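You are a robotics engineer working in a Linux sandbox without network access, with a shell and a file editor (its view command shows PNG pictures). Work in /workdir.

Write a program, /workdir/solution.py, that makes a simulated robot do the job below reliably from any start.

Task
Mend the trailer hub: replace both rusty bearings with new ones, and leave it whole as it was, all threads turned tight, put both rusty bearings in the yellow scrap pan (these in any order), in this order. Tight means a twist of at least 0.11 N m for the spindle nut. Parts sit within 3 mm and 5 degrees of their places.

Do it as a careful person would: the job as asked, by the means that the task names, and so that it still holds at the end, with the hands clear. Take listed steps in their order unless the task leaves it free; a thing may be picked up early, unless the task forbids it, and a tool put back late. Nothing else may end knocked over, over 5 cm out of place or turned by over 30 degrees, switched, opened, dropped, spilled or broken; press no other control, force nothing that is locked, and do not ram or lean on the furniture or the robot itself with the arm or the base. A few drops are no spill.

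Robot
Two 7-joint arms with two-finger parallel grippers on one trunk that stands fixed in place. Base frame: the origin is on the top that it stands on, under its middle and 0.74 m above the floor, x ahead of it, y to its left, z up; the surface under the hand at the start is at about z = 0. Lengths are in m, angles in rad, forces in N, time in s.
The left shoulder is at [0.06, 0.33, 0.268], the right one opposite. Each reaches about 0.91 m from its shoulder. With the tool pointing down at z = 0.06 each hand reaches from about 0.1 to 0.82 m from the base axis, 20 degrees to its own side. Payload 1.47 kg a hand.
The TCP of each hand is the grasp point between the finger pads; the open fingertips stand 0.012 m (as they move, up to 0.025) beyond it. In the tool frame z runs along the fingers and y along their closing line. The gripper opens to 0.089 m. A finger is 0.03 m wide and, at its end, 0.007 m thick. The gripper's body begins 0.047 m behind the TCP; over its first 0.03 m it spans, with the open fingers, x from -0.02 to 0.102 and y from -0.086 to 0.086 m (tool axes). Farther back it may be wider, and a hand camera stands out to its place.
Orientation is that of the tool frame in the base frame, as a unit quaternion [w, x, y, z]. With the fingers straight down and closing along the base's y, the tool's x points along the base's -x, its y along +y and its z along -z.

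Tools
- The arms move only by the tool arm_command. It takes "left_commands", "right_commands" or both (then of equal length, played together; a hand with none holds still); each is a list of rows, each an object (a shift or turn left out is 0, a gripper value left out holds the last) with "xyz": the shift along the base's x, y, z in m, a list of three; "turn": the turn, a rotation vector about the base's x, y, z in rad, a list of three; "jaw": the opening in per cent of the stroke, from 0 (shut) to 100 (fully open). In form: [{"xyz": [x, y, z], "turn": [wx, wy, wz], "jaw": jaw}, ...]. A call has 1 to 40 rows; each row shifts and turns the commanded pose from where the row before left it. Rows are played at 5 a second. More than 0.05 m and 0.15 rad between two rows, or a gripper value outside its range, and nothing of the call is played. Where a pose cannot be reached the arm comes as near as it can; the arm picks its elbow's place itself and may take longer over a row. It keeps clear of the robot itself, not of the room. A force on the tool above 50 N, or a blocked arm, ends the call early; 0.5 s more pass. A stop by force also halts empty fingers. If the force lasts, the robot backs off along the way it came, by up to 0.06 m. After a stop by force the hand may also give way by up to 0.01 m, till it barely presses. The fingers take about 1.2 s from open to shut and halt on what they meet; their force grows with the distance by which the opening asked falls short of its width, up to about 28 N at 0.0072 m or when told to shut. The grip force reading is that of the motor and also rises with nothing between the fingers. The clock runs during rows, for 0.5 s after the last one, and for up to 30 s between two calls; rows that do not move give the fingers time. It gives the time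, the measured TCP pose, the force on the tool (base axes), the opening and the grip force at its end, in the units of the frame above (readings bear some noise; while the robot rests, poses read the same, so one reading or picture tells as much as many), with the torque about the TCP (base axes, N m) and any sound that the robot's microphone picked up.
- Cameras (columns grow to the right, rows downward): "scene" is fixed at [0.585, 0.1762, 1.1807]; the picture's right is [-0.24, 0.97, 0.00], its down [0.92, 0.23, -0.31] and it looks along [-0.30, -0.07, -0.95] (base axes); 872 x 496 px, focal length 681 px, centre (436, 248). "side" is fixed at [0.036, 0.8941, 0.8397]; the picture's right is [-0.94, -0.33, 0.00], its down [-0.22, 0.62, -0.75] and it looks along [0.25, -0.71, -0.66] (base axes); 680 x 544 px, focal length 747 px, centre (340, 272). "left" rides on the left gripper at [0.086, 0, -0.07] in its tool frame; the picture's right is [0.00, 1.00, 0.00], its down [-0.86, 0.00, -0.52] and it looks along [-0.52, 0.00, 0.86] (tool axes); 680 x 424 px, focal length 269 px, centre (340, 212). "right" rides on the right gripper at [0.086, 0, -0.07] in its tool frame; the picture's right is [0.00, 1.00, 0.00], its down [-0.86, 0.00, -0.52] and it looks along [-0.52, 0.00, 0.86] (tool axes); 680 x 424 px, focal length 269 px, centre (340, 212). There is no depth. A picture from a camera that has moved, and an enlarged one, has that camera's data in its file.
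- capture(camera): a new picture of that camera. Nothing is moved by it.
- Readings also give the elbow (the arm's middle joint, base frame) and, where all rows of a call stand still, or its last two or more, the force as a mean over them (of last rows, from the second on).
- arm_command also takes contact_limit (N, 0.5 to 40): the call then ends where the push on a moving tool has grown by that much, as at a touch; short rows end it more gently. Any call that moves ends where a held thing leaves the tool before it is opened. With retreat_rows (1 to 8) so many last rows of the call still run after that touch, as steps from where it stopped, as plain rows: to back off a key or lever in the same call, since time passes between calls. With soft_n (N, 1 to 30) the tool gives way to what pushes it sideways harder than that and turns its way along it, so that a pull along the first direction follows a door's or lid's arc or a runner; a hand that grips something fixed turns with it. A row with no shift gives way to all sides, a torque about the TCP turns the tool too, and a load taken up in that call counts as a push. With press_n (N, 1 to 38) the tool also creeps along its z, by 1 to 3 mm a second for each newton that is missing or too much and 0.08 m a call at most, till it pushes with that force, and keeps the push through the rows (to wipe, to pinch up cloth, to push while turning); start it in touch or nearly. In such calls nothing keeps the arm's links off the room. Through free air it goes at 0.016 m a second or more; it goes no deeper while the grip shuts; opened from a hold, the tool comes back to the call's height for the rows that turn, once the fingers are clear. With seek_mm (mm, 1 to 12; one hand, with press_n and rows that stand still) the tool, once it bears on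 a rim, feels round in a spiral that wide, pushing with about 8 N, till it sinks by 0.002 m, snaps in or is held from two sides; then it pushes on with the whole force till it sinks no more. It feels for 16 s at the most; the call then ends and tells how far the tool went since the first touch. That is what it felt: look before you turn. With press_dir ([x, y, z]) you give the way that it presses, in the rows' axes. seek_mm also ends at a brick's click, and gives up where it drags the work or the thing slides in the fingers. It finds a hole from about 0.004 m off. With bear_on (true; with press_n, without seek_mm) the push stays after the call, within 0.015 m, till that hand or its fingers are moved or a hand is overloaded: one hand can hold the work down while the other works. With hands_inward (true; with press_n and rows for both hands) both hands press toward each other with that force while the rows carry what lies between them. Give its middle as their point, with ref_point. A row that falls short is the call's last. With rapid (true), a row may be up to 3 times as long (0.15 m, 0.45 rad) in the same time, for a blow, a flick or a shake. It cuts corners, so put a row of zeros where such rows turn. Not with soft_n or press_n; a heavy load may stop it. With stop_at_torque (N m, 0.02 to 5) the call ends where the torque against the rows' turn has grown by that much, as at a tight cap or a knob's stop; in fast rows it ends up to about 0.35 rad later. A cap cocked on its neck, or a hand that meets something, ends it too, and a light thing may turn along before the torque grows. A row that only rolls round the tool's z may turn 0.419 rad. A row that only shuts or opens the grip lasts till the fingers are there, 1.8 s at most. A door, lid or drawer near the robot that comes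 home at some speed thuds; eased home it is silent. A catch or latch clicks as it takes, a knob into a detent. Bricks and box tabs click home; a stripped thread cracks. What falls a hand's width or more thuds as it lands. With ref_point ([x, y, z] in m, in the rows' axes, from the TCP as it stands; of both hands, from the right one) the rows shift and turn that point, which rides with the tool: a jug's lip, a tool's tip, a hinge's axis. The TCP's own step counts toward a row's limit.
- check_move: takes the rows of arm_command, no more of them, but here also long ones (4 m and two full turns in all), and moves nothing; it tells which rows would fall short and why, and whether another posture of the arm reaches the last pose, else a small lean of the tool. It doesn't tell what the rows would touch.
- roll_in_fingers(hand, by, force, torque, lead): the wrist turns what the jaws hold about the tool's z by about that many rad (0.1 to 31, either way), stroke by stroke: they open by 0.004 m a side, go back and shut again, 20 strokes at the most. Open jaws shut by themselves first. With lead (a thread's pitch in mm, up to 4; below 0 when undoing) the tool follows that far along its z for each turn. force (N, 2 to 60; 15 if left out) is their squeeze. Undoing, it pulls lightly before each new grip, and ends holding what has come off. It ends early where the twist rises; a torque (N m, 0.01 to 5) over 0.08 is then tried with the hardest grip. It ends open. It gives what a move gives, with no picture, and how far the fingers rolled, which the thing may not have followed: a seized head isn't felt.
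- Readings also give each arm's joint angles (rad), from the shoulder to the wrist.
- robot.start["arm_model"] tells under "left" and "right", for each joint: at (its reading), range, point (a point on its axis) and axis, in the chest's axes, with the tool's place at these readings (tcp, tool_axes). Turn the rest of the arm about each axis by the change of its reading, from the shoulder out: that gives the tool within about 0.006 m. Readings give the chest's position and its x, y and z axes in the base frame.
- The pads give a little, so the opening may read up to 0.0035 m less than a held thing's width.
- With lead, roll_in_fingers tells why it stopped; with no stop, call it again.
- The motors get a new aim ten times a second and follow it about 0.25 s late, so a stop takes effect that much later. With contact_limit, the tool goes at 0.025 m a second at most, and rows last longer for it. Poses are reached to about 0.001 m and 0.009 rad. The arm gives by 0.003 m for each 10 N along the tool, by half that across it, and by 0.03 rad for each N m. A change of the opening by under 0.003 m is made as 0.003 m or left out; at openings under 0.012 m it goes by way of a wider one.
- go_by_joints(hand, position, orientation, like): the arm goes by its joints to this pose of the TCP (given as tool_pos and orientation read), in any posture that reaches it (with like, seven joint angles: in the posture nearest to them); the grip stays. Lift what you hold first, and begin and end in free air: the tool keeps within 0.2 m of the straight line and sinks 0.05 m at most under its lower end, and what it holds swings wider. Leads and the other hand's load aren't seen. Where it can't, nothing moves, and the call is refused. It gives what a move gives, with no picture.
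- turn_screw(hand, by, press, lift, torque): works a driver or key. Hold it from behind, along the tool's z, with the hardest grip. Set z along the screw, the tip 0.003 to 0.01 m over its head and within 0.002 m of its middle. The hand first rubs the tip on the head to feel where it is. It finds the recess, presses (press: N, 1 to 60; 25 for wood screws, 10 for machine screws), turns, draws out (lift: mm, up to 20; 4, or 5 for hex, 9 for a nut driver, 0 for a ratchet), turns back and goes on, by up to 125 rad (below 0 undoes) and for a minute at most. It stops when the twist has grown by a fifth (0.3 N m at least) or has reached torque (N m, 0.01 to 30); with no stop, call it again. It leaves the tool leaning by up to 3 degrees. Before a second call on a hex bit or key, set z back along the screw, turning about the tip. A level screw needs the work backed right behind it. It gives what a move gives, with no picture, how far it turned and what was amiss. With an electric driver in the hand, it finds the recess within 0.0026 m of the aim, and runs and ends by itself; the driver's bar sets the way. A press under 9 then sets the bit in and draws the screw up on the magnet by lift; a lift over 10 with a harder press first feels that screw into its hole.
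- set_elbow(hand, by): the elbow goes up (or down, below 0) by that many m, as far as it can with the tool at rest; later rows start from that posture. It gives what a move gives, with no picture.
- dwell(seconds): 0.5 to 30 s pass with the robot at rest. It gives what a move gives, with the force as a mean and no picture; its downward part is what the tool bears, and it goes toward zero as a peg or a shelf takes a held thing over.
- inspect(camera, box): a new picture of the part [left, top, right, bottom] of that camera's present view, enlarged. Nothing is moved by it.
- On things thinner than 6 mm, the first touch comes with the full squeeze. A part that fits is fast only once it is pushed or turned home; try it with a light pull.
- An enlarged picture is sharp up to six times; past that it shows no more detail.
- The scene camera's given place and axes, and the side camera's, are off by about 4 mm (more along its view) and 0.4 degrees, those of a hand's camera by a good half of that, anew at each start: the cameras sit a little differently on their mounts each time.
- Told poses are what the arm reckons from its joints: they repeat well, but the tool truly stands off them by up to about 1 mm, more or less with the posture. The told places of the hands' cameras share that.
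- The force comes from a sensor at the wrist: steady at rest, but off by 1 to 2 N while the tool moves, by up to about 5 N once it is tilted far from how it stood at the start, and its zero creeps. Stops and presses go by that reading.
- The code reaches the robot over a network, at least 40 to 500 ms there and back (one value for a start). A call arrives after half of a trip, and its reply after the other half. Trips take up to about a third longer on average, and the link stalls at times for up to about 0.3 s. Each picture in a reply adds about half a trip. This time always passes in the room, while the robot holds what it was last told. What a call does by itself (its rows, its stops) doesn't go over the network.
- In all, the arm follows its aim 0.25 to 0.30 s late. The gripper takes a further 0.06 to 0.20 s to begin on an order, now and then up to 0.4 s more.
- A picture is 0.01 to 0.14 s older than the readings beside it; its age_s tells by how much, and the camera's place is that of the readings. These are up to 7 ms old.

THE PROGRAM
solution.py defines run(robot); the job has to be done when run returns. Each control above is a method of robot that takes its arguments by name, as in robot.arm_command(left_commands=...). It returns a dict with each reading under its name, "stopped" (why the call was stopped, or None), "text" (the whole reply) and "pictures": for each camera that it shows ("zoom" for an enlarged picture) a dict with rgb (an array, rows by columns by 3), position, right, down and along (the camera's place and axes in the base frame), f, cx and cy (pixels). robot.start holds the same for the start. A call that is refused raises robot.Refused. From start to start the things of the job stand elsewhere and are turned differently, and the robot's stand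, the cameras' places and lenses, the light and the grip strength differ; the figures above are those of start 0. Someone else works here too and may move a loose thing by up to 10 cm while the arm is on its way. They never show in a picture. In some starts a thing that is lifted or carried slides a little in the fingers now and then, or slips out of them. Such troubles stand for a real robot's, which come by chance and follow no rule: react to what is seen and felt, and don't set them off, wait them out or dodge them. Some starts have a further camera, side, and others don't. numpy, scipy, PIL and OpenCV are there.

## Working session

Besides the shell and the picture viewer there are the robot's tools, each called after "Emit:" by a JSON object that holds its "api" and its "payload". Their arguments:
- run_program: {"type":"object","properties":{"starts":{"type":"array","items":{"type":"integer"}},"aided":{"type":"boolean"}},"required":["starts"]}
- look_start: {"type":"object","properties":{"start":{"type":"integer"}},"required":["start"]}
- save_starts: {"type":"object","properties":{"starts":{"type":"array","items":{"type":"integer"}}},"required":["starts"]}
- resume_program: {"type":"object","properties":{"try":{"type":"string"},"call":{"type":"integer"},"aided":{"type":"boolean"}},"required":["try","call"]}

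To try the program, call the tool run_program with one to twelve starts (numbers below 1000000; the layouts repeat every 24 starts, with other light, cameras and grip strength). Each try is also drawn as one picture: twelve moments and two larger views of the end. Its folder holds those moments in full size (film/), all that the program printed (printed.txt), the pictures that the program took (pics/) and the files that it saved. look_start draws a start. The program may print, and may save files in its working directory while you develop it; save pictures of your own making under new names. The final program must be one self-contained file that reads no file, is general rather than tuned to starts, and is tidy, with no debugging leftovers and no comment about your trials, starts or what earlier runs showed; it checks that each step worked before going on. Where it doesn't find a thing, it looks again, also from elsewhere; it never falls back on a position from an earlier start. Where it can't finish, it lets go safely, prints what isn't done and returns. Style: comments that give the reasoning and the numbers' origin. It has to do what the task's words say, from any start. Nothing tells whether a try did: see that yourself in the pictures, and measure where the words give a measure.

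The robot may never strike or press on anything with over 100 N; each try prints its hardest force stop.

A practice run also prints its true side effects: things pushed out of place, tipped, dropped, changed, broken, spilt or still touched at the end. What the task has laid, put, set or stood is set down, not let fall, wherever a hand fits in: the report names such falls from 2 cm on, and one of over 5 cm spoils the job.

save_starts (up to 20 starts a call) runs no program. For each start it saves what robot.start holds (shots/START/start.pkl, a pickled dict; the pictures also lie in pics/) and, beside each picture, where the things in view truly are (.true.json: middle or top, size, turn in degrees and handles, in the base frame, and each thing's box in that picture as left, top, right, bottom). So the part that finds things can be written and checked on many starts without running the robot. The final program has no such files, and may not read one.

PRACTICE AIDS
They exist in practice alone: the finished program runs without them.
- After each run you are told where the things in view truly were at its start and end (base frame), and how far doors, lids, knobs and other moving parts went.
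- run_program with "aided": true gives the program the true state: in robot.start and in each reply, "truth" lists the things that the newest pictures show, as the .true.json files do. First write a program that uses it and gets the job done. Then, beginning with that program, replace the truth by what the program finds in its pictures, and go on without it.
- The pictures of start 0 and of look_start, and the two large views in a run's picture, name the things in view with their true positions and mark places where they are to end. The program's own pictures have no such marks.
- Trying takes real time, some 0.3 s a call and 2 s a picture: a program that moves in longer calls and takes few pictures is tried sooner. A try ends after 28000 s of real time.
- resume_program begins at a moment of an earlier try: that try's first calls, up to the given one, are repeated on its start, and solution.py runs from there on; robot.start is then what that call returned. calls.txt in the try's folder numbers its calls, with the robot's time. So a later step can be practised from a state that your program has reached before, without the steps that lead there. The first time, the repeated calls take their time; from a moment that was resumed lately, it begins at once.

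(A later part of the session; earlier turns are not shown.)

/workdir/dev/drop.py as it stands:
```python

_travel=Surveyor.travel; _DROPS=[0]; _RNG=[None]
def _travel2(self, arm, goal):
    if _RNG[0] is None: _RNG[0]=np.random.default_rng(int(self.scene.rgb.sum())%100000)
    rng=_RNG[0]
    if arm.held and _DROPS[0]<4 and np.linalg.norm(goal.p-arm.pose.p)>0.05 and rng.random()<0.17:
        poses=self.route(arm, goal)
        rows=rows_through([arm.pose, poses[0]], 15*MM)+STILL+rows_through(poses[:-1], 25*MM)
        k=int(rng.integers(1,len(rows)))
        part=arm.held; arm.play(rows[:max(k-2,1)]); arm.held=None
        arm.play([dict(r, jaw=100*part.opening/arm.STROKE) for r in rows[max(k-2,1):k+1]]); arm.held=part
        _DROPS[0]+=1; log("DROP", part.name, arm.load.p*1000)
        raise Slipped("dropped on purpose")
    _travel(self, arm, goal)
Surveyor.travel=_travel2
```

View /workdir/pics/z.png

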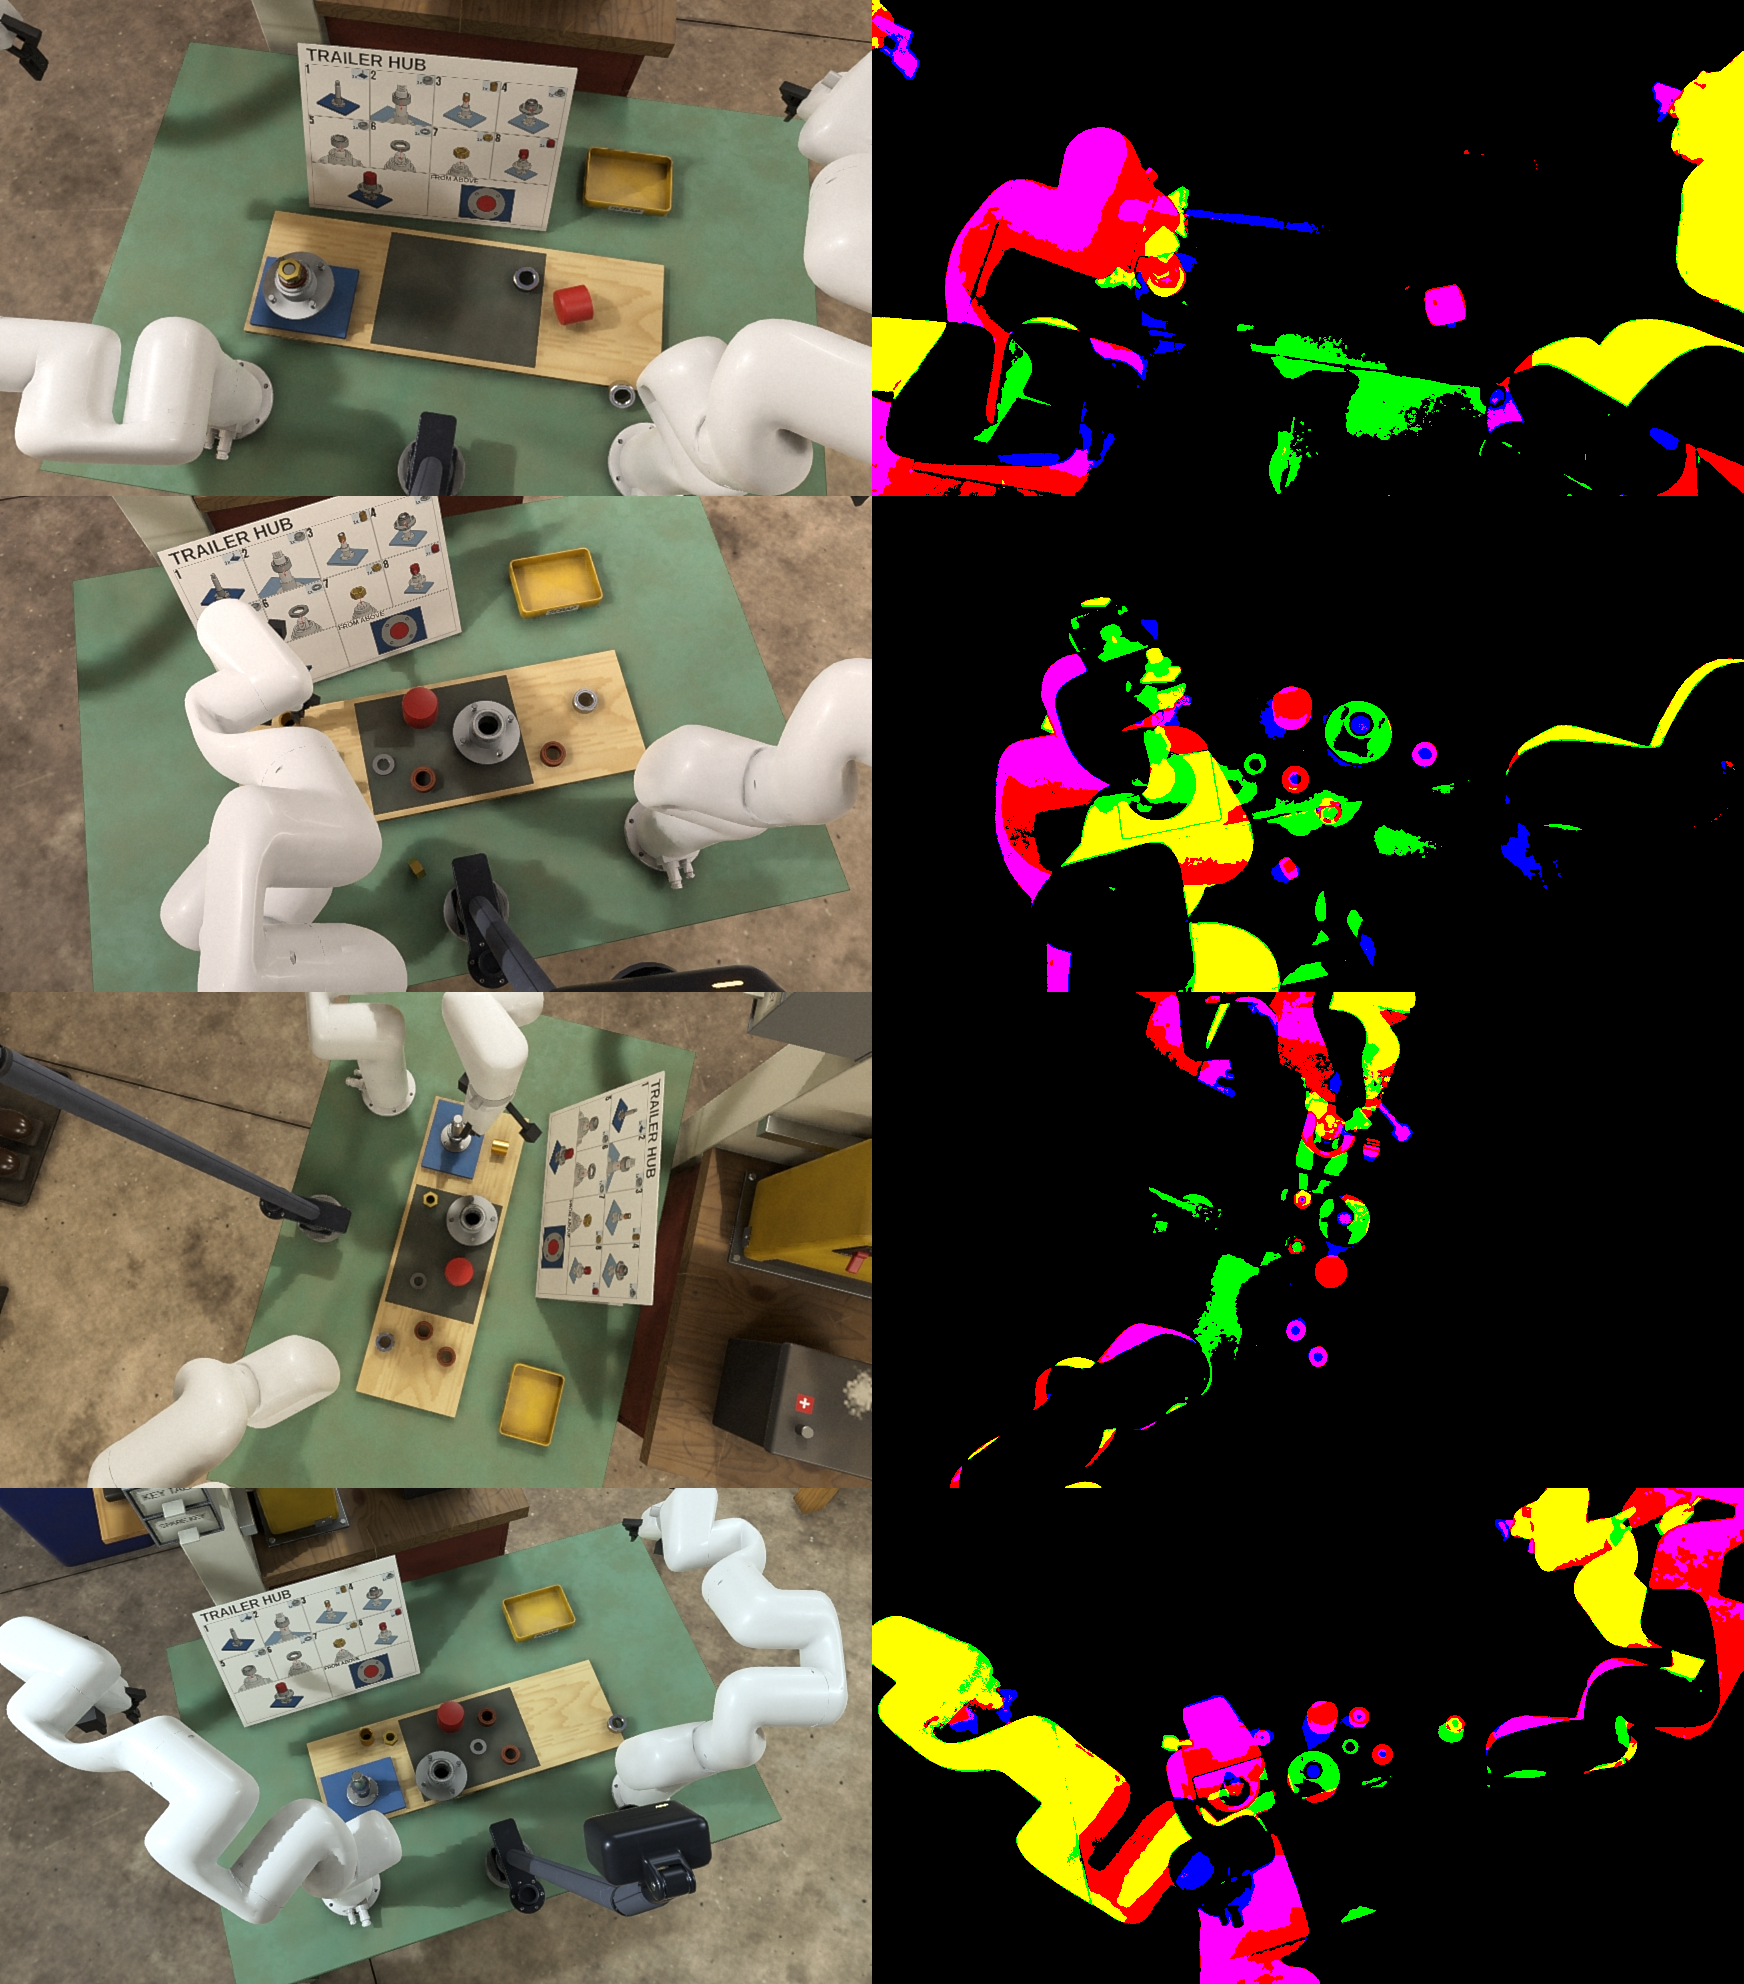

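```bash
cd /workdir/dev; wc -l p*.py dbg.py drop.py; cat mk.sh; cat p1_geom.py p2_vision.py
```

```text
  237 p1_geom.py
  291 p2_vision.py
   32 p3_parts.py
  228 p4_arm.py
  136 p5_search.py
  153 p6_bench.py
  306 p7_look.py
  506 p8_job.py
   28 dbg.py
   15 drop.py
 1932 total
#!/bin/bash
# usage: mk.sh [final] [extra pieces]
cd /workdir/dev
P="p1_geom.py p2_vision.py p3_parts.py p4_arm.py p5_search.py p6_bench.py p7_look.py p8_job.py"
if [ "$1" = final ]; then cat $P | grep -v '#DBG' > ../solution.py; else cat $P dbg.py "$@" > ../solution.py; fi
cd /tmp && python3 -m pyflakes /workdir/solution.py 2>/dev/null; python3 -c "import ast;ast.parse(open('/workdir/solution.py').read())"; wc -l /workdir/solution.py
import contextlib
import functools
import itertools

import cv2
import numpy as np
from scipy.ndimage import maximum_filter1d
from scipy.spatial.transform import Rotation

MM = 0.001
UP = np.array([0.0, 0.0, 1.0])


# ---------------------------------------------------------------- poses

def unit(v):
    return v / (np.linalg.norm(v, axis=-1, keepdims=True) + 1e-12)


def turn(vector):
    return Rotation.from_rotvec(vector).as_matrix()


def turn_of(matrix):
    return Rotation.from_matrix(matrix).as_rotvec()


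def wrap(angle, period=2 * np.pi):
    return (angle + period / 2) % period - period / 2


def swing(a, b):
    """The shortest rotation that takes the direction a into b."""
    axis = np.cross(a, b)
    if np.linalg.norm(axis) < 1e-9:
        axis = np.cross(a, [0.6, 0.8, 0.0]) * 1e-9
    return turn(axis / np.linalg.norm(axis) * np.arctan2(np.linalg.norm(axis), a @ b))


class Pose:
    """A rigid frame: origin p, axes as the columns of R."""

    def __init__(self, p=(0, 0, 0), R=None):
        self.p = np.array(p, float)
        self.R = np.eye(3) if R is None else np.array(R, float)

    def __matmul__(self, other):
        return Pose(self.p + self.R @ other.p, self.R @ other.R)

    def inverse(self):
        return Pose(-self.R.T @ self.p, self.R.T)

    def to_world(self, points):
        return np.asarray(points) @ self.R.T + self.p

    def to_local(self, points):
        return (np.asarray(points) - self.p) @ self.R

    def moved(self, shift=(0, 0, 0), by=(0, 0, 0)):
        """Shifted, and turned about its own origin, both in the outer frame's axes."""
        return Pose(self.p + shift, turn(by) @ self.R)

    def raised(self, height):
        return self.moved(height * UP)

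    @property
    def axis(self):
        return self.R[:, 2]

    @property
    def tilt(self):
        return float(np.arccos(np.clip(self.R[2, 2], -1, 1)))

    @property
    def yaw(self):
        x = swing(self.axis, UP) @ self.R[:, 0]
        return float(np.arctan2(x[1], x[0]))


def level_pose(p, yaw=0.0):
    return Pose(p, turn(yaw * UP))


def tool_axes(yaw, lean=0.0):
    """Fingers down, turned about the vertical, then leant about their closing line.

    The camera stands out towards yaw + pi, and a lean above 0 lifts it.
    """
    return turn(yaw * UP) @ np.diag([-1.0, 1.0, -1.0]) @ turn([0, lean, 0])


# ---------------------------------------------------------------- shapes

def box_distance(points, low, high):
    gap = np.maximum(np.asarray(low) - points, points - np.asarray(high))
    return np.linalg.norm(np.maximum(gap, 0), axis=-1) + np.minimum(gap.max(axis=-1), 0)


def line_edge(a, b, spacing=1.5 * MM):
    """Points along a straight edge, each row as point and tangent."""
    a, b = np.array(a, float), np.array(b, float)
    n = int(np.clip(np.linalg.norm(b - a) / spacing, 2, 80))
    points = a + ((np.arange(n) + 0.5) / n)[:, None] * (b - a)
    return np.hstack([points, np.tile(unit(b - a), (n, 1))])


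def placed(edges, pose):
    return np.hstack([pose.to_world(edges[:, :3]), edges[:, 3:] @ pose.R.T])


def loop_edge(corners, spacing=1.5 * MM):
    return np.vstack([line_edge(a, b, spacing) for a, b in zip(corners, np.roll(corners, -1, 0))])


def ring_edge(radius, z, most=120):
    a = np.linspace(0, 2 * np.pi, int(np.clip(4.2 * radius / MM, 12, most)), endpoint=False)
    c, s = np.cos(a), np.sin(a)
    return np.c_[radius * c, radius * s, z + 0 * a, -s, c, 0 * a]


def wall_edges(radius, low, high, eye):
    """The two lines in which a cylinder's wall turns away from the eye."""
    if np.hypot(*eye[:2]) < 1.05 * radius:
        return []
    angles = np.arctan2(eye[1], eye[0]) + np.arccos(radius / np.hypot(*eye[:2])) * np.array([-1, 1])
    return [line_edge([x, y, low], [x, y, high]) for x, y in radius * np.c_[np.cos(angles), np.sin(angles)]]


class Turned:
    """A solid of revolution about its z axis.

    profile: its section as (radius, z) in mm, the outer wall running upward.
    marks: further circles that show on it.
    """

    CELL, MARGIN = 0.2 * MM, 30 * MM

    def __init__(self, profile, marks=()):
        self.profile = np.array(profile, float) * MM
        self.radius, self.top = self.profile.max(axis=0)
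        self.foot = self.profile[:, 1].min()
        circles = [c for c in [*self.profile, *np.reshape(marks, (-1, 2)) * MM] if c[0] > 0]
        self.rims = np.vstack([ring_edge(r, z) for r, z in circles])
        sides = zip(self.profile, np.roll(self.profile, -1, 0))
        self.walls = [(a[0], a[1], b[1]) for a, b in sides if a[0] == b[0] > 0 and b[1] > a[1]]
        section = loop_edge(np.c_[self.profile, 0 * self.profile[:, 0]])[:, :2]
        self.surface = np.vstack([ring_edge(r, z, most=240)[:, :3] for r, z in [*self.profile, *section]])
        # The signed distance is looked up in a table over (radius, z).
        self.origin = np.array([0, self.foot - self.MARGIN])
        size = ((np.array([self.radius, self.top]) + self.MARGIN - self.origin) / self.CELL).astype(int)
        solid = np.zeros(size[::-1], np.uint8)
        cv2.fillPoly(solid, [np.round((self.profile - self.origin) / self.CELL).astype(np.int32)], 1)
        self.table = self.CELL * (cv2.distanceTransform(1 - solid, cv2.DIST_L2, 5)
                                  - np.maximum(cv2.distanceTransform(solid, cv2.DIST_L2, 5) - 1, 0))

    def distance(self, points):
        cell = np.stack([np.hypot(points[..., 0], points[..., 1]), points[..., 2] - self.origin[1]], -1) / self.CELL
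        inside = np.clip(cell, 0, np.array(self.table.shape[::-1]) - 1)
        index = np.round(inside).astype(int)
        return self.table[index[..., 1], index[..., 0]] + self.CELL * np.linalg.norm(cell - inside, axis=-1)

    def edges(self, eye):
        return np.vstack([self.rims] + [line for wall in self.walls for line in wall_edges(*wall, eye)])


class Nut(Turned):
    """A hexagon with a bore; two of its flats face along y."""

    def __init__(self, flats, height, bore):
        r, h = flats / 2, height / 2
        super().__init__([(bore / 2, -h), (r * 1.155, -h), (r * 1.155, h), (bore / 2, h)])
        a = np.arange(6) * np.pi / 3
        self.apothem, self.normals = r * MM, np.c_[-np.sin(a), np.cos(a), 0 * a]
        ends = [np.c_[self.radius * np.cos(a), self.radius * np.sin(a), z + 0 * a] for z in (self.foot, self.top)]
        self.surface = self.surface[self.distance(self.surface) < 0.5 * MM]
        self.rims = np.vstack([ring_edge(bore / 2 * MM, z) for z in (self.foot, self.top)]
                              + [loop_edge(end) for end in ends] + [line_edge(*pair) for pair in zip(*ends)])

    def distance(self, points):
        return np.maximum(super().distance(points), (points @ self.normals.T).max(axis=-1) - self.apothem)

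    def edges(self, eye):
        return self.rims


class Hub(Turned):
    """The hub body: turned, with four wheel studs on its flange, at 45 degrees to its x axis."""

    def __init__(self, profile, stud, pitch_radius):
        super().__init__(profile)
        self.stud = Turned(stud)
        self.seats = pitch_radius * MM * np.array(list(itertools.product((-1, 1), (-1, 1), (0,)))) / np.sqrt(2)
        self.surface = np.vstack([self.surface] + [self.stud.surface + s for s in self.seats])

    def distance(self, points):
        folded = np.concatenate([np.abs(points[..., :2]), points[..., 2:]], -1)
        return np.minimum(super().distance(points), self.stud.distance(folded - self.seats[-1]))

    def edges(self, eye):
        return np.vstack([super().edges(eye)] + [self.stud.edges(eye - s) + np.r_[s, 0, 0, 0] for s in self.seats])


class Slab:
    """A box that shows by its upper rim; sizes in mm."""

    def __init__(self, low, high):
        self.low, self.high = np.array(low) * MM, np.array(high) * MM
        (x0, y0, _), (x1, y1, z) = self.low, self.high
        self.rims = loop_edge(np.array([(x0, y0, z), (x1, y0, z), (x1, y1, z), (x0, y1, z)]), 3 * MM)
        self.surface = np.array(list(itertools.product(np.linspace(x0, x1, int((x1 - x0) / 0.0014) + 2),
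                                                       np.linspace(y0, y1, int((y1 - y0) / 0.0014) + 2), [z])))

    def distance(self, points):
        return box_distance(points, self.low, self.high)

    def edges(self, eye):
        return self.rims

    def covers(self, points, margin=0.0):
        return box_distance(points[..., :2], self.low[:2], self.high[:2]) <= margin


class Group:
    """Several (shape, pose) members that move as one."""

    def __init__(self, members):
        self.members = members

    def surface(self):
        return np.vstack([pose.to_world(shape.surface) for shape, pose in self.members])

    def distance(self, points):
        return np.min([shape.distance(pose.to_local(points)) for shape, pose in self.members], axis=0)

    def edges(self, eye):
        return np.vstack([placed(shape.edges(pose.to_local(eye)), pose) for shape, pose in self.members])


# ---------------------------------------------------------------- the hand's own shape

def tip_reach(width):
    """How far the fingertips stand beyond the TCP: they swing on 55 mm links, from 12 mm when open."""
    return np.sqrt(0.055 ** 2 - (width / 2 - 0.009) ** 2) - 0.030


def hand_boxes(width):
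    """The hand as boxes (low, high) in the tool frame, measured in pictures of it; the pads come first."""
    w, t = width / 2 / MM, tip_reach(width) / MM
    knuckle = 55 + 0.72 * w
    finger = [((-15, w, t - 9), (15, w + 7, t)),
              ((-15, w, t - 42), (15, w + 13, t - 9)),
              ((-14, w + 2, t - 54), (14, w + 26, t - 42)),
              ((-14, w + 2, t - 88), (14, knuckle, t - 54))]
    boxes = [box for low, high in finger
             for box in ((low, high), ((low[0], -high[1], low[2]), (high[0], -low[1], high[2])))]
    boxes += [((-22, -50, -85), (28, 50, -47)),       # palm
              ((-38, -50, -160), (38, 50, -85)),      # motor
              ((-56, -17, -120), (-30, 17, -82)),     # plug
              ((-45, -45, -290), (45, 45, -160)),     # wrist
              ((38, -6, -126), (80, 6, -88)),         # camera bracket
              ((74, -15, -98), (108, 15, -64))]       # camera
    return np.array(boxes) * MM


def hand_points(width):
    """Points over the hand's surface, at most 7 mm apart: closer than the thinnest thing around, a stud."""
    clouds = []
    for low, high in hand_boxes(width):
        lines = [np.linspace(a, b, 2 + int((b - a) / 0.007)) for a, b in zip(low, high)]
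        grid = np.stack(np.meshgrid(*lines), -1).reshape(-1, 3)
        clouds.append(grid[box_distance(grid, low, high) > -1e-6])
    return np.vstack(clouds)


# ---------------------------------------------------------------- pictures

# The least and most hue (degrees), saturation and brightness (as a share of the picture's median).
RED = ((-25, 0.5, 0.2), (27, 1, 9))         # the cap, and rust
YELLOW = ((32, 0.55, 0.6), (60, 1, 9))      # the pan; the board's wood stays under a saturation of 0.5
DARK = ((-180, 0, 0.3), (180, 0.35, 0.72))  # the mat
PALE = ((-180, 0, 1.15), (180, 0.28, 9))    # the leaflet

TABLE = np.array([(0.0, -0.66), (0.74, 0.66)])  # the part of the top ahead of the trunk that the hands reach


def on_table(points):
    return box_distance(points[..., :2], *TABLE) <= 0


def lookup(image, uv):
    flat = uv.reshape(-1, 2).astype(np.float32)
    padded = np.resize(flat, (len(flat) // 1000 + 1, 1000, 2))
    values = cv2.remap(image, padded, None, cv2.INTER_LINEAR, borderMode=cv2.BORDER_CONSTANT)
    return values.reshape(-1, image.shape[2])[:len(flat)].reshape(*uv.shape[:-1], -1)


class Mount:
    """How a camera truly sits, as a shift and turn in its own axes, with what is still unsure of it."""

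    def __init__(self, shift, tilt):
        self.error = np.zeros(6)
        self.covariance = np.diag([shift] * 3 + [tilt] * 3) ** 2


class View:
    """One picture with its camera, and the hand that may stand in front of it."""

    def __init__(self, picture, mount, tool=None, width=None):
        self.rgb, self.f = picture["rgb"], picture["f"]
        self.centre = np.array([picture["cx"], picture["cy"]]) - 0.5
        axes = np.column_stack([picture["right"], picture["down"], picture["along"]])
        self.told = Pose(picture["position"], Rotation.from_matrix(axes).as_matrix())
        self.mount, self.tool, self.width = mount, tool, width
        self.size = np.array(self.rgb.shape[1::-1])
        self.fields = {}

    def camera(self, error=None):
        error = self.mount.error if error is None else error
        return self.told @ Pose(error[:3], turn(error[3:]))

    def project(self, points, error=None):
        local = self.camera(error).to_local(points)
        return self.centre + self.f * local[..., :2] / np.maximum(local[..., 2:], 1e-3)

    def painted(self, paint):
        """Which pixels have one of the colours RED, YELLOW, DARK or PALE."""
        hue, saturation, value = cv2.split(cv2.cvtColor(cv2.blur(self.rgb, (3, 3)), cv2.COLOR_RGB2HSV))
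        colour = np.dstack([wrap(2.0 * hue, 360), saturation / 255, value / np.median(value)])
        return np.all((colour >= paint[0]) & (colour <= paint[1]), axis=2).astype(np.uint8)

    def share_of(self, paint, points):
        """The share of the points in view that have a colour."""
        points = points[self.shows(points)]
        return lookup(self.painted(paint)[..., None], self.project(points)).mean() if len(points) else 0.0

    def patches(self, paint, z, least):
        """The middles, on the level z, of the largest patches of a colour that cover so many square metres."""
        _, _, stats, middles = cv2.connectedComponentsWithStats(cv2.erode(self.painted(paint), np.ones((3, 3))))
        found = [(area / self.pixels_per_metre(p) ** 2, p)
                 for area, p in zip(stats[1:, 4], self.on_plane(middles[1:], z)) if on_table(p)]
        return [p for area, p in sorted(found, key=lambda patch: -patch[0])[:3] if area > least]

    def on_plane(self, uv, z):
        camera = self.camera()
        rays = np.concatenate([(uv - self.centre) / self.f, np.ones_like(uv[..., :1])], -1) @ camera.R.T
        return camera.p + rays * (z - camera.p[2]) / np.minimum(rays[..., 2:], -1e-3)

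    def pixels_per_metre(self, point):
        return self.f / max(self.camera().to_local(point)[2], 0.02)

    def box_around(self, point, size):
        """The box for an enlargement that shows so many metres from top to bottom; past six times it gains nothing."""
        half = self.size / 2 * np.clip(size * self.pixels_per_metre(point) / self.size[1], 1 / 6, 1)
        middle = np.clip(self.project(point), half, self.size - half)
        return [int(round(v)) for v in (*(middle - half), *(middle + half))]

    def shows(self, points):
        """Whether points lie in the picture and not behind the hand's own fingers."""
        uv = self.project(points)
        seen = np.all((uv > 3) & (uv < self.size - 4), axis=-1)
        if self.tool is not None:
            eye = self.tool.to_local(self.camera().p)
            rays = self.tool.to_local(points) - eye + 1e-9
            for low, high in hand_boxes(self.width)[:9]:
                a, b = (low - eye) / rays, (high - eye) / rays
                enter = np.minimum(a, b).max(axis=-1)
                seen &= ~((enter < np.maximum(a, b).min(axis=-1)) & (enter > 0) & (enter < 0.97))
        return seen

    def thin_edges(self):
        """Edges one pixel wide, as their direction at twice its angle, so that light and dark sides count alike."""
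        image = cv2.GaussianBlur(np.log(self.rgb.astype(np.float32) + 30), (0, 0), 1.2)
        gx, gy = cv2.Scharr(image, -1, 1, 0) / 32, cv2.Scharr(image, -1, 0, 1) / 32
        field = np.dstack([(gx * gx - gy * gy).sum(2), 2 * (gx * gy).sum(2)])
        power = np.linalg.norm(field, axis=2, keepdims=True)
        angle = np.arctan2(field[..., 1], field[..., 0]) / 2
        across = np.dstack([np.cos(angle), np.sin(angle)])
        grid = np.dstack(np.meshgrid(*map(np.arange, self.size)))
        ridge = (power >= lookup(power, grid + across)) & (power > lookup(power, grid - across))
        # An edge counts by half where it is five times as steep as the picture's grain.
        grain = max(25 * np.percentile(power, 35), 0.008 ** 2)
        return (ridge * field / (power + grain)).astype(np.float32)

    def cornered(self, points, radius, known):
        """How much the edges around each point run in different directions, apart from those of known bodies."""
        field, scale = self.edge_field(1).copy(), self.pixels_per_metre(points.mean(axis=0))
        covered = np.zeros(field.shape[:2], np.uint8)
        for shape, pose in known:
            surface = pose.to_world(shape.surface)
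            u, v = self.project(surface[self.shows(surface)]).round().astype(int).T
            covered[v, u] = 1
        field[cv2.dilate(covered, np.ones((int(0.006 * scale) + 1,) * 2)) > 0] = 0
        window = (int(2.2 * radius * scale),) * 2
        mixed = cv2.blur(np.linalg.norm(field, axis=2), window) - np.linalg.norm(cv2.blur(field, window), axis=2)
        return lookup(mixed[..., None], self.project(points))[:, 0]

    def edge_field(self, blur):
        """The thin edges spread by so many pixels, scaled so that a clear straight edge peaks near 1."""
        blur = round(max(blur, 0.7), 1)
        if not self.fields:
            self.fields[0] = self.thin_edges()
        if blur not in self.fields:
            self.fields[blur] = cv2.GaussianBlur(self.fields[0], (0, 0), blur) * np.float32(blur * 2.5)
        return self.fields[blur]

    def normals(self, edges):
        """Unit normals in the picture of edge points given as rows of point and tangent."""
        along = unit(self.project(edges[:, :3] + 1e-4 * edges[:, 3:]) - self.project(edges[:, :3]))
        return np.c_[-along[:, 1], along[:, 0]]

    def response(self, uv, normals, blur):
        doubled = np.c_[normals[:, 0] ** 2 - normals[:, 1] ** 2, 2 * normals[:, 0] * normals[:, 1]]
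        found = lookup(self.edge_field(blur), uv)
        return found[..., 0] * np.float32(doubled[:, 0]) + found[..., 1] * np.float32(doubled[:, 1])


RAY_STEPS = np.cumsum(np.minimum(0.4 * 1.12 ** np.arange(60), 3.0)) * MM


def unhidden(points, eye, bodies):
    """Whether the lines from points to the eye pass all (shape, pose) bodies."""
    rays = points[:, None] + RAY_STEPS[:, None] * unit(eye - points)[:, None]
    free = np.ones(len(points), bool)
    for shape, pose in bodies:
        free[free] = shape.distance(pose.to_local(rays[free])).min(axis=1) > -0.25 * MM
    return free


def thinned(rows, most):
    return rows[np.linspace(0, len(rows) - 1, min(len(rows), most)).round().astype(int)]


def seen_edges(view, shape, pose, others=(), most=1200):
    """The edge points of a shape, in its own frame, that a view should show."""
    eye = view.camera().p
    edges = thinned(shape.edges(pose.to_local(eye)), most)
    edges = edges[view.shows(pose.to_world(edges[:, :3]))]
    return edges[unhidden(pose.to_world(edges[:, :3]), eye, [(shape, pose), *others])]


def agreement(found, normals):
    """The mean response of an outline in the direction where it is weakest, so that no straight edge passes for it."""
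    angles = np.arange(4) * np.pi / 4
    weights = (normals @ [np.cos(angles), np.sin(angles)]) ** 4 + 1e-3
    return (np.clip(found, -0.3, 1) @ np.float32(weights / weights.sum(axis=0))).min(axis=-1)


def match(views, shape, pose, others=(), slack=0.25 * MM):
    """The share of a shape's visible outline that lies on edges, in the view where it is least."""
    shares = []
    for view in views:
        edges = placed(seen_edges(view, shape, pose, others), pose)
        if len(edges) > 25:
            blur, normals = max(slack * view.pixels_per_metre(pose.p), 1.0), view.normals(edges)
            shares.append(agreement(view.response(view.project(edges[:, :3]), normals, blur), normals))
    return float(min(shares, default=0.0))


def fit(views, shape, pose, spread, others=(), windows=(1.5, 0.8, 0.4, 0.2), axes=np.eye(3), calibrate=False):
    """Pull a shape's outline onto the pictures' edges, in ever narrower windows (mm).

    spread: how far the pose may be off, as three shifts and three turns, along and about the axes.
    With calibrate, the mount of the views' camera is refined along with the pose.
    """
    mount = views[0].mount
    size = 12 if calibrate else 6
    prior = np.zeros((12, 12))
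    for block in (slice(0, 3), slice(3, 6)):
        prior[block, block] = axes @ np.diag(1 / np.maximum(spread[block], 1e-5) ** 2) @ axes.T
    prior[6:, 6:] = np.linalg.inv(mount.covariance)
    prior, state = prior[:size, :size], np.zeros(size)
    stiffness = prior

    def pixels(view, edges, x):
        error = mount.error + x[6:] if calibrate else None
        return view.project(pose.moved(x[:3], x[3:6]).to_world(edges[:, :3]), error)

    for window in windows:
        now = pose.moved(state[:3], state[3:6])
        tracks = []
        for view in views:
            edges = seen_edges(view, shape, now, others)
            if len(edges):
                normals, uv = view.normals(placed(edges, now)), pixels(view, edges, state)
                slopes = np.column_stack([((pixels(view, edges, state + 1e-5 * e) - uv) * normals).sum(1) / 1e-5
                                          for e in np.eye(size)])
                tracks.append((view, edges, normals, slopes, max(window * MM * view.pixels_per_metre(now.p), 0.8)))
        for _ in range(6):
            stiffness, pull = prior.copy(), -prior @ state
            for view, edges, normals, slopes, reach in tracks:
                offsets = np.arange(-3 * reach, 3 * reach + 0.01, min(reach / 2, 1.0))[:, None]
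                found = view.response(pixels(view, edges, state) + offsets[..., None] * normals, normals, 0.7)
                found = np.maximum(found, 0) ** 2 * np.exp(-0.5 * (offsets / reach) ** 2) * (offsets[1] - offsets[0])
                total = found.sum(0) + 1e-9
                # Neighbouring points share their errors, so each counts as if it were off by 3 pixels.
                weight = total / (total + 0.3) / 3.0 ** 2
                stiffness += slopes.T @ (slopes * weight[:, None])
                pull += slopes.T @ (weight * (found * offsets).sum(0) / total)
            state += 1.4 * np.linalg.solve(stiffness, pull)
    if calibrate:
        mount.error = mount.error + state[6:]
        mount.covariance = np.linalg.inv(stiffness)[6:, 6:]
    return pose.moved(state[:3], state[3:6])


def scan(view, shape, pose, shifts, slack, others=()):
    """How well the outline of a shape matches at each of many shifts from a pose."""
    edges = placed(thinned(seen_edges(view, shape, pose, others, 320), 120), pose)
    if len(edges) < 20:
        return np.zeros(len(shifts))
    camera = view.camera()
    x, y, z = np.float32(camera.to_local(edges[:, :3]).T)[:, None] + np.float32(shifts @ camera.R).T[..., None]
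    uv = np.dstack([x, y]) * (view.f / np.maximum(z, 1e-3))[..., None] + np.float32(view.centre)
    normals = view.normals(edges)
    return agreement(view.response(uv, normals, slack * view.pixels_per_metre(pose.p)), normals)


def square_grid(reach, step):
    line = np.arange(-round(reach / step), round(reach / step) + 1) * step
    return np.array(list(itertools.product(line, line, [0.0])))


def best_shift(views, shape, pose, reach, others=(), slack=0.6 * MM):
    """The pose, shifted in the level to where its outline matches best."""
    shifts = square_grid(reach, 1 * MM)
    scores = sum(scan(view, shape, pose, shifts, slack, others) for view in views)
    return pose.moved(shifts[np.argmax(scores)])
```

```bash
cd /workdir/dev; cat p3_parts.py p4_arm.py
```

```text
# ---------------------------------------------------------------- the parts
# Sections in mm, measured in enlarged pictures of the parts; a loose part's origin is its middle.

def ring(half, marks=()):
    """A ring with two like faces, from the upper half of its section."""
    return Turned([(r, -z) for r, z in half[::-1]] + half, [(r, side * z) for r, z in marks for side in (-1, 1)])


BEARING = ring([(20.5, 8), (19.5, 9), (13.5, 9), (12.85, 8.1)], marks=[(15.4, 9), (16.4, 9)])
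SPACER = ring([(16, 17), (13.5, 17), (12.85, 16.1)])
WASHER = ring([(18, 3), (10.8, 3), (10.3, 2.1)])
NUT = Nut(30, 15, 20)
CAP = Turned([(26.2, -25), (29.35, -25), (29.35, 19.5), (27.85, 23), (0, 25), (0, 15), (26.2, 15)])
HUB = Hub([(20.85, -27), (29.35, -27), (29.35, -23), (56, -23), (56, -15), (29.35, -15), (29.35, 19), (26, 19),
           (26, 26), (25, 27), (21.8, 27), (20.85, 25.8), (20.85, 19), (16.7, 19), (16.7, -15), (20.85, -15)],
          stud=[(0, -15), (5, -15), (5, 2), (4, 3), (0, 3)], pitch_radius=45)
SPINDLE = Turned([(0, 25), (33.7, 25), (33.7, 31), (16, 31), (16, 67), (12.5, 67), (12.5, 132.5), (10, 137),
                  (10, 152.5), (8, 155), (0, 155)])

# The larger things have their origin on the table.
PLATE = Slab((-60, -80, 15), (60, 80, 25))
PLANK = Slab((-110, -340, -30), (110, 340, 15))    # reaching down into the table, as nothing gets under it
MAT = Slab((-100, -138, 15), (100, 130, 17))    # on the plank, with the stand beyond its +y edge
BOARD = Group([(PLANK, Pose()), (MAT, Pose())])
PAN_FLOOR = Slab((-50, -70, 0), (50, 70, 4))
PAN = Group([(PAN_FLOOR, Pose())]
            + [(wall, level_pose((0, 0, 0), yaw)) for yaw in (0, np.pi)
               for wall in (Slab((51, -75, 0), (55, 75, 28)), Slab((-55, 71, 0), (55, 75, 28)))])
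# An A3 sheet on a prop that leans it back at 60 degrees.
LEAFLET = Group([(Slab((0, -210, -2), (297, 210, 0)), Pose([-0.06, 0, 0.008], turn([0, -np.pi / 3, 0])))])


# ---------------------------------------------------------------- one arm

class Trouble(Exception):
    """A step failed in a way that a new look and another try may mend."""


class Slipped(Trouble):
    """The part has left the fingers."""


class OutOfReach(Trouble):
    """The arm does not get to a pose."""


class Stuck(Exception):
    """There is nothing left to try."""


STILL = [{"xyz": [0, 0, 0]}]


def heading(tool):
    """The yaw, as tool_axes takes it, of a tool that may lean."""
    x = swing(tool.axis, -UP) @ tool.R[:, 0]
    return float(np.arctan2(-x[1], -x[0]))


def rows_through(poses, step, turn_step=0.14):
    """Rows for arm_command that lead through the poses, none longer than the steps."""
    rows = []
    for a, b in zip(poses, poses[1:]):
        shift, by = b.p - a.p, turn_of(b.R @ a.R.T)
        n = int(max(np.linalg.norm(shift) / step, np.linalg.norm(by) / turn_step)) + 1
        rows += [{"xyz": (shift / n).tolist(), "turn": (by / n).tolist()}] * n
    return rows


def roll_rows(angle, step, rise=0.0):
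    """Rows that turn the tool about the vertical, and lift it evenly meanwhile."""
    n = int(abs(angle) / step) + 1
    return [{"xyz": [0, 0, rise / n], "turn": [0, 0, angle / n]}] * n


class Arm:
    STROKE = 0.089
    GIVE = np.array([0.15, 0.15, 0.3]) * MM   # per newton, across and along the upright tool, from the robot's data
    EYE = np.array([0.086, 0, -0.07])         # the camera's place in the tool frame
    # The points of the hand that stand out most: fingertips, knuckles, camera and plug.
    OUTLINE = np.array([(0, 0, 12), (0, 80, -60), (0, -80, -60), (105, 0, -80), (-55, 0, -100)]) * MM

    def __init__(self, robot, name):
        self.robot, self.name = robot, name
        self.foot = np.add(robot.start["arm_model"][name]["point"][0], robot.start["chest position"])[:2]
        self.side = np.sign(self.foot[1])
        self.posts = np.array([self.foot, self.foot * [1, -1], (0, 0)])   # both arms' feet and the mast between them
        self.snapped = False    # whether a snap has been heard since this was last cleared
        self.read(robot.start)
        self.mount = Mount(2.5 * MM, 0.005)
        self.first_view = self.look()
        self.held = None    # the part in the fingers
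        self.hold = None    # its pose in the tool's frame
        self.zero = self.force    # the force when the hand was last known to touch nothing

    def read(self, reply):
        w, x, y, z = reply[self.name + "_orientation"]
        self.pose = Pose(reply[self.name + "_tool_pos"], Rotation.from_quat([x, y, z, w]).as_matrix())
        self.force = np.array(reply[self.name + "_wrist_force"])
        self.torque = np.array(reply[self.name + "_torque"])
        self.width = reply[self.name + "_grip_width"]
        self.joints = reply[self.name + "_joint angles"]
        self.snapped |= "snap" in reply["text"]

    @property
    def load(self):
        """Where the held part is."""
        return self.pose @ self.hold

    def cloud(self):
        """Points over the hand and what it holds, in the tool's frame."""
        carried = [self.hold.to_world(thinned(self.held.shape.surface, 3000))] if self.held else []
        return np.vstack([hand_points(self.width)] + carried)

    def play(self, rows, **options):
        """Play rows, and tell whether a force or torque stopped them."""
        for first in range(0, len(rows), 40):
            reply = self.robot.arm_command(**{self.name + "_commands": rows[first:first + 40]}, **options)
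            self.read(reply)
            trace(self, reply, rows[first:first + 40], options)  #DBG
            if self.held and ("left the tool" in reply["text"] or self.width < 0.7 * self.held.width):
                raise Slipped(f"the {self.held.name} left the fingers")
            if reply["stopped"]:
                return True
            if "out of reach" in reply["text"]:
                raise OutOfReach(f"the {self.name} hand fell short of its place")
        return False

    def set_jaws(self, width):
        self.play([{"jaw": float(np.clip(100 * width / self.STROKE, 0, 100))}])

    def rest(self):
        """Stand still for the mean of a few force readings."""
        self.play(STILL * 3)
        return self.force

    def shift(self, by, step=10 * MM, **options):
        return self.play(rows_through([self.pose, self.pose.moved(by)], step), **options)

    def probe(self, depth):
        """The force after a short step down, or up if below 0. It is read at rest, where it is true to 0.2 N."""
        self.play([{"xyz": [0, 0, -depth]}] + STILL * 3)
        return self.force

    def ease(self, zero, axes=(1, 1, 1)):
        """Give way to what pushes the tool, until the force is within 1 N of zero along the axes."""
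        for _ in range(4):
            push = (self.force - zero) * axes
            if np.linalg.norm(push) < 1:
                return
            self.play([{"xyz": (push * self.GIVE).tolist()}] + STILL * 3)

    def settle(self, goal):
        """Take up what a move in free air has left between the tool and its goal.

        Every move overshoots by some 0.3 mm, so a small remainder is only halved.
        """
        for _ in range(3):
            miss, by = goal.p - self.pose.p, turn_of(goal.R @ self.pose.R.T)
            if np.linalg.norm(miss) < 0.5 * MM and np.linalg.norm(by) < 0.012:
                return
            share = 0.5 if np.linalg.norm(miss) < 1.2 * MM else 0.9
            rows = rows_through([self.pose, self.pose.moved(share * miss, share * by)], 10 * MM)
            if self.play(rows, contact_limit=10):
                break
        if np.linalg.norm(goal.p - self.pose.p) > 2 * MM or np.linalg.norm(goal.R - self.pose.R) > 0.04:
            raise Trouble(f"the {self.name} hand does not get to its place")

    def sink(self, floor, zero):
        """Go down until the tool bears on something with 4 N, or to the height floor; tell whether it bears.

        While the tool moves its force is off by up to 2 N, so a stop counts only once a probe at rest confirms it.
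        A push from the side is a chamfer leading the way, and is followed.
        """
        for _ in range(10):
            if not self.shift(min(floor - self.pose.p[2], 0) * UP, 2 * MM, contact_limit=4):
                if self.rest()[2] - zero[2] < 1:
                    return False
            for _ in range(4):
                push = self.probe(1 * MM) - zero
                if np.linalg.norm(push[:2]) > 1.5:
                    self.ease(zero, (1, 1, 0))
                    push = self.force - zero
                if push[2] > 4:
                    return True
                if push[2] < 1:
                    break
        return True

    def bearing_of(self, tool):
        """The direction from the arm's foot to its wrist, 0.2 m behind the TCP."""
        x, y = (tool.p - 0.2 * tool.axis)[:2] - self.foot
        return np.arctan2(y, x)

    def winding(self, tool):
        """About what the last joint reads: 0 with the camera facing away from the arm's foot, its stops near pi."""
        return wrap(heading(tool) - self.bearing_of(tool) - np.pi)

    def unwound(self, point):
        """The yaw at which the last joint is in the middle of its range, with the tool upright over a point."""
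        return self.bearing_of(Pose(point, tool_axes(0))) + np.pi

    @property
    def contorted(self):
        """Whether the joints have wandered from the plain posture, by a wrist turned over or a twisted upper arm."""
        return abs(wrap(self.side * self.joints[6] - self.winding(self.pose))) > 1.2 or abs(self.joints[2]) > 1.3

    def go_by_joints(self, goal):
        """Go to a pose in the plain posture: upper arm upright, forearm level, hand down."""
        like = [-self.side * self.bearing_of(goal), 0, 0, 1.6, 0, 1.6, self.side * self.winding(goal)]
        x, y, z, w = Rotation.from_matrix(goal.R).as_quat().tolist()
        self.read(self.robot.go_by_joints(hand=self.name, position=goal.p.tolist(), orientation=[w, x, y, z],
                                          like=[float(angle) for angle in like]))
        log("  JOINTS", self.name, self.pose.p, np.array(self.joints))  #DBG

    def strain(self, tool):
        """How awkward a pose is, from 0.

        It counts the tool's lean, the last joint's turn, a wrist too near or too far, and a hand too near a post:
        the robot keeps it 0.07 m off their middles.
        """
        reach = np.linalg.norm((tool.p - 0.2 * tool.axis)[:2] - self.foot)
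        winding = abs(self.winding(tool))
        room = np.linalg.norm(tool.to_world(self.OUTLINE)[:, None, :2] - self.posts, axis=2).min()
        return (np.pi - tool.tilt + 0.1 * winding ** 2 + 20 * max(winding - 2.4, 0)
                + 30 * max(0.22 - reach, 0) + 15 * max(reach - 0.55, 0) + 100 * max(0.085 - room, 0))

    def path(self, goal):
        """Poses along a line that stays off the arm's own foot, rolling the way that keeps the wrist off its stops."""
        start = self.pose
        wound = self.side * self.joints[6] + wrap(self.winding(start) - self.side * self.joints[6])
        roll = self.winding(goal) - wound + wrap(self.bearing_of(goal) - self.bearing_of(start))
        nearest = min(0.2, *[np.linalg.norm(end.p[:2] - self.foot) for end in (start, goal)])
        count = int(max(np.linalg.norm(goal.p - start.p) / 0.02, abs(roll) / 0.12,
                        np.linalg.norm(goal.axis - start.axis) / 0.1)) + 2
        poses = []
        for t in np.linspace(0, 1, count):
            p = start.p + t * (goal.p - start.p)
            p[:2] = self.foot + unit(p[:2] - self.foot) * max(np.linalg.norm(p[:2] - self.foot), nearest)
            axis = unit(start.axis + t * (goal.axis - start.axis))
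            poses.append(Pose(p, swing(-UP, axis) @ tool_axes(heading(start) + t * roll)))
        return poses

    def can_follow(self, poses):
        """Ask the robot whether it reaches a way through the poses, thinned out to what one call takes."""
        rows = rows_through([self.pose, *thinned(np.array(poses), 39)], np.inf, np.inf)
        text = self.robot.check_move(**{self.name + "_commands": rows})["text"]
        if "fall short" in text: log("   check", self.name, poses[-1].p, round(heading(poses[-1]), 2), round(np.pi - poses[-1].tilt, 2), text[:260])  #DBG
        return "fall short" not in text

    def look(self, point=None, size=np.inf):
        """A picture from the hand's camera, enlarged to show so many metres around a point."""
        if point is None:
            picture = self.robot.capture(camera=self.name)["pictures"][self.name]
        else:
            point = self.first_view.tool.to_world(self.pose.to_local(point))
            picture = self.robot.inspect(camera=self.name, box=self.first_view.box_around(point, size))["pictures"]["zoom"]
        return View(picture, self.mount, self.pose, self.width)
```

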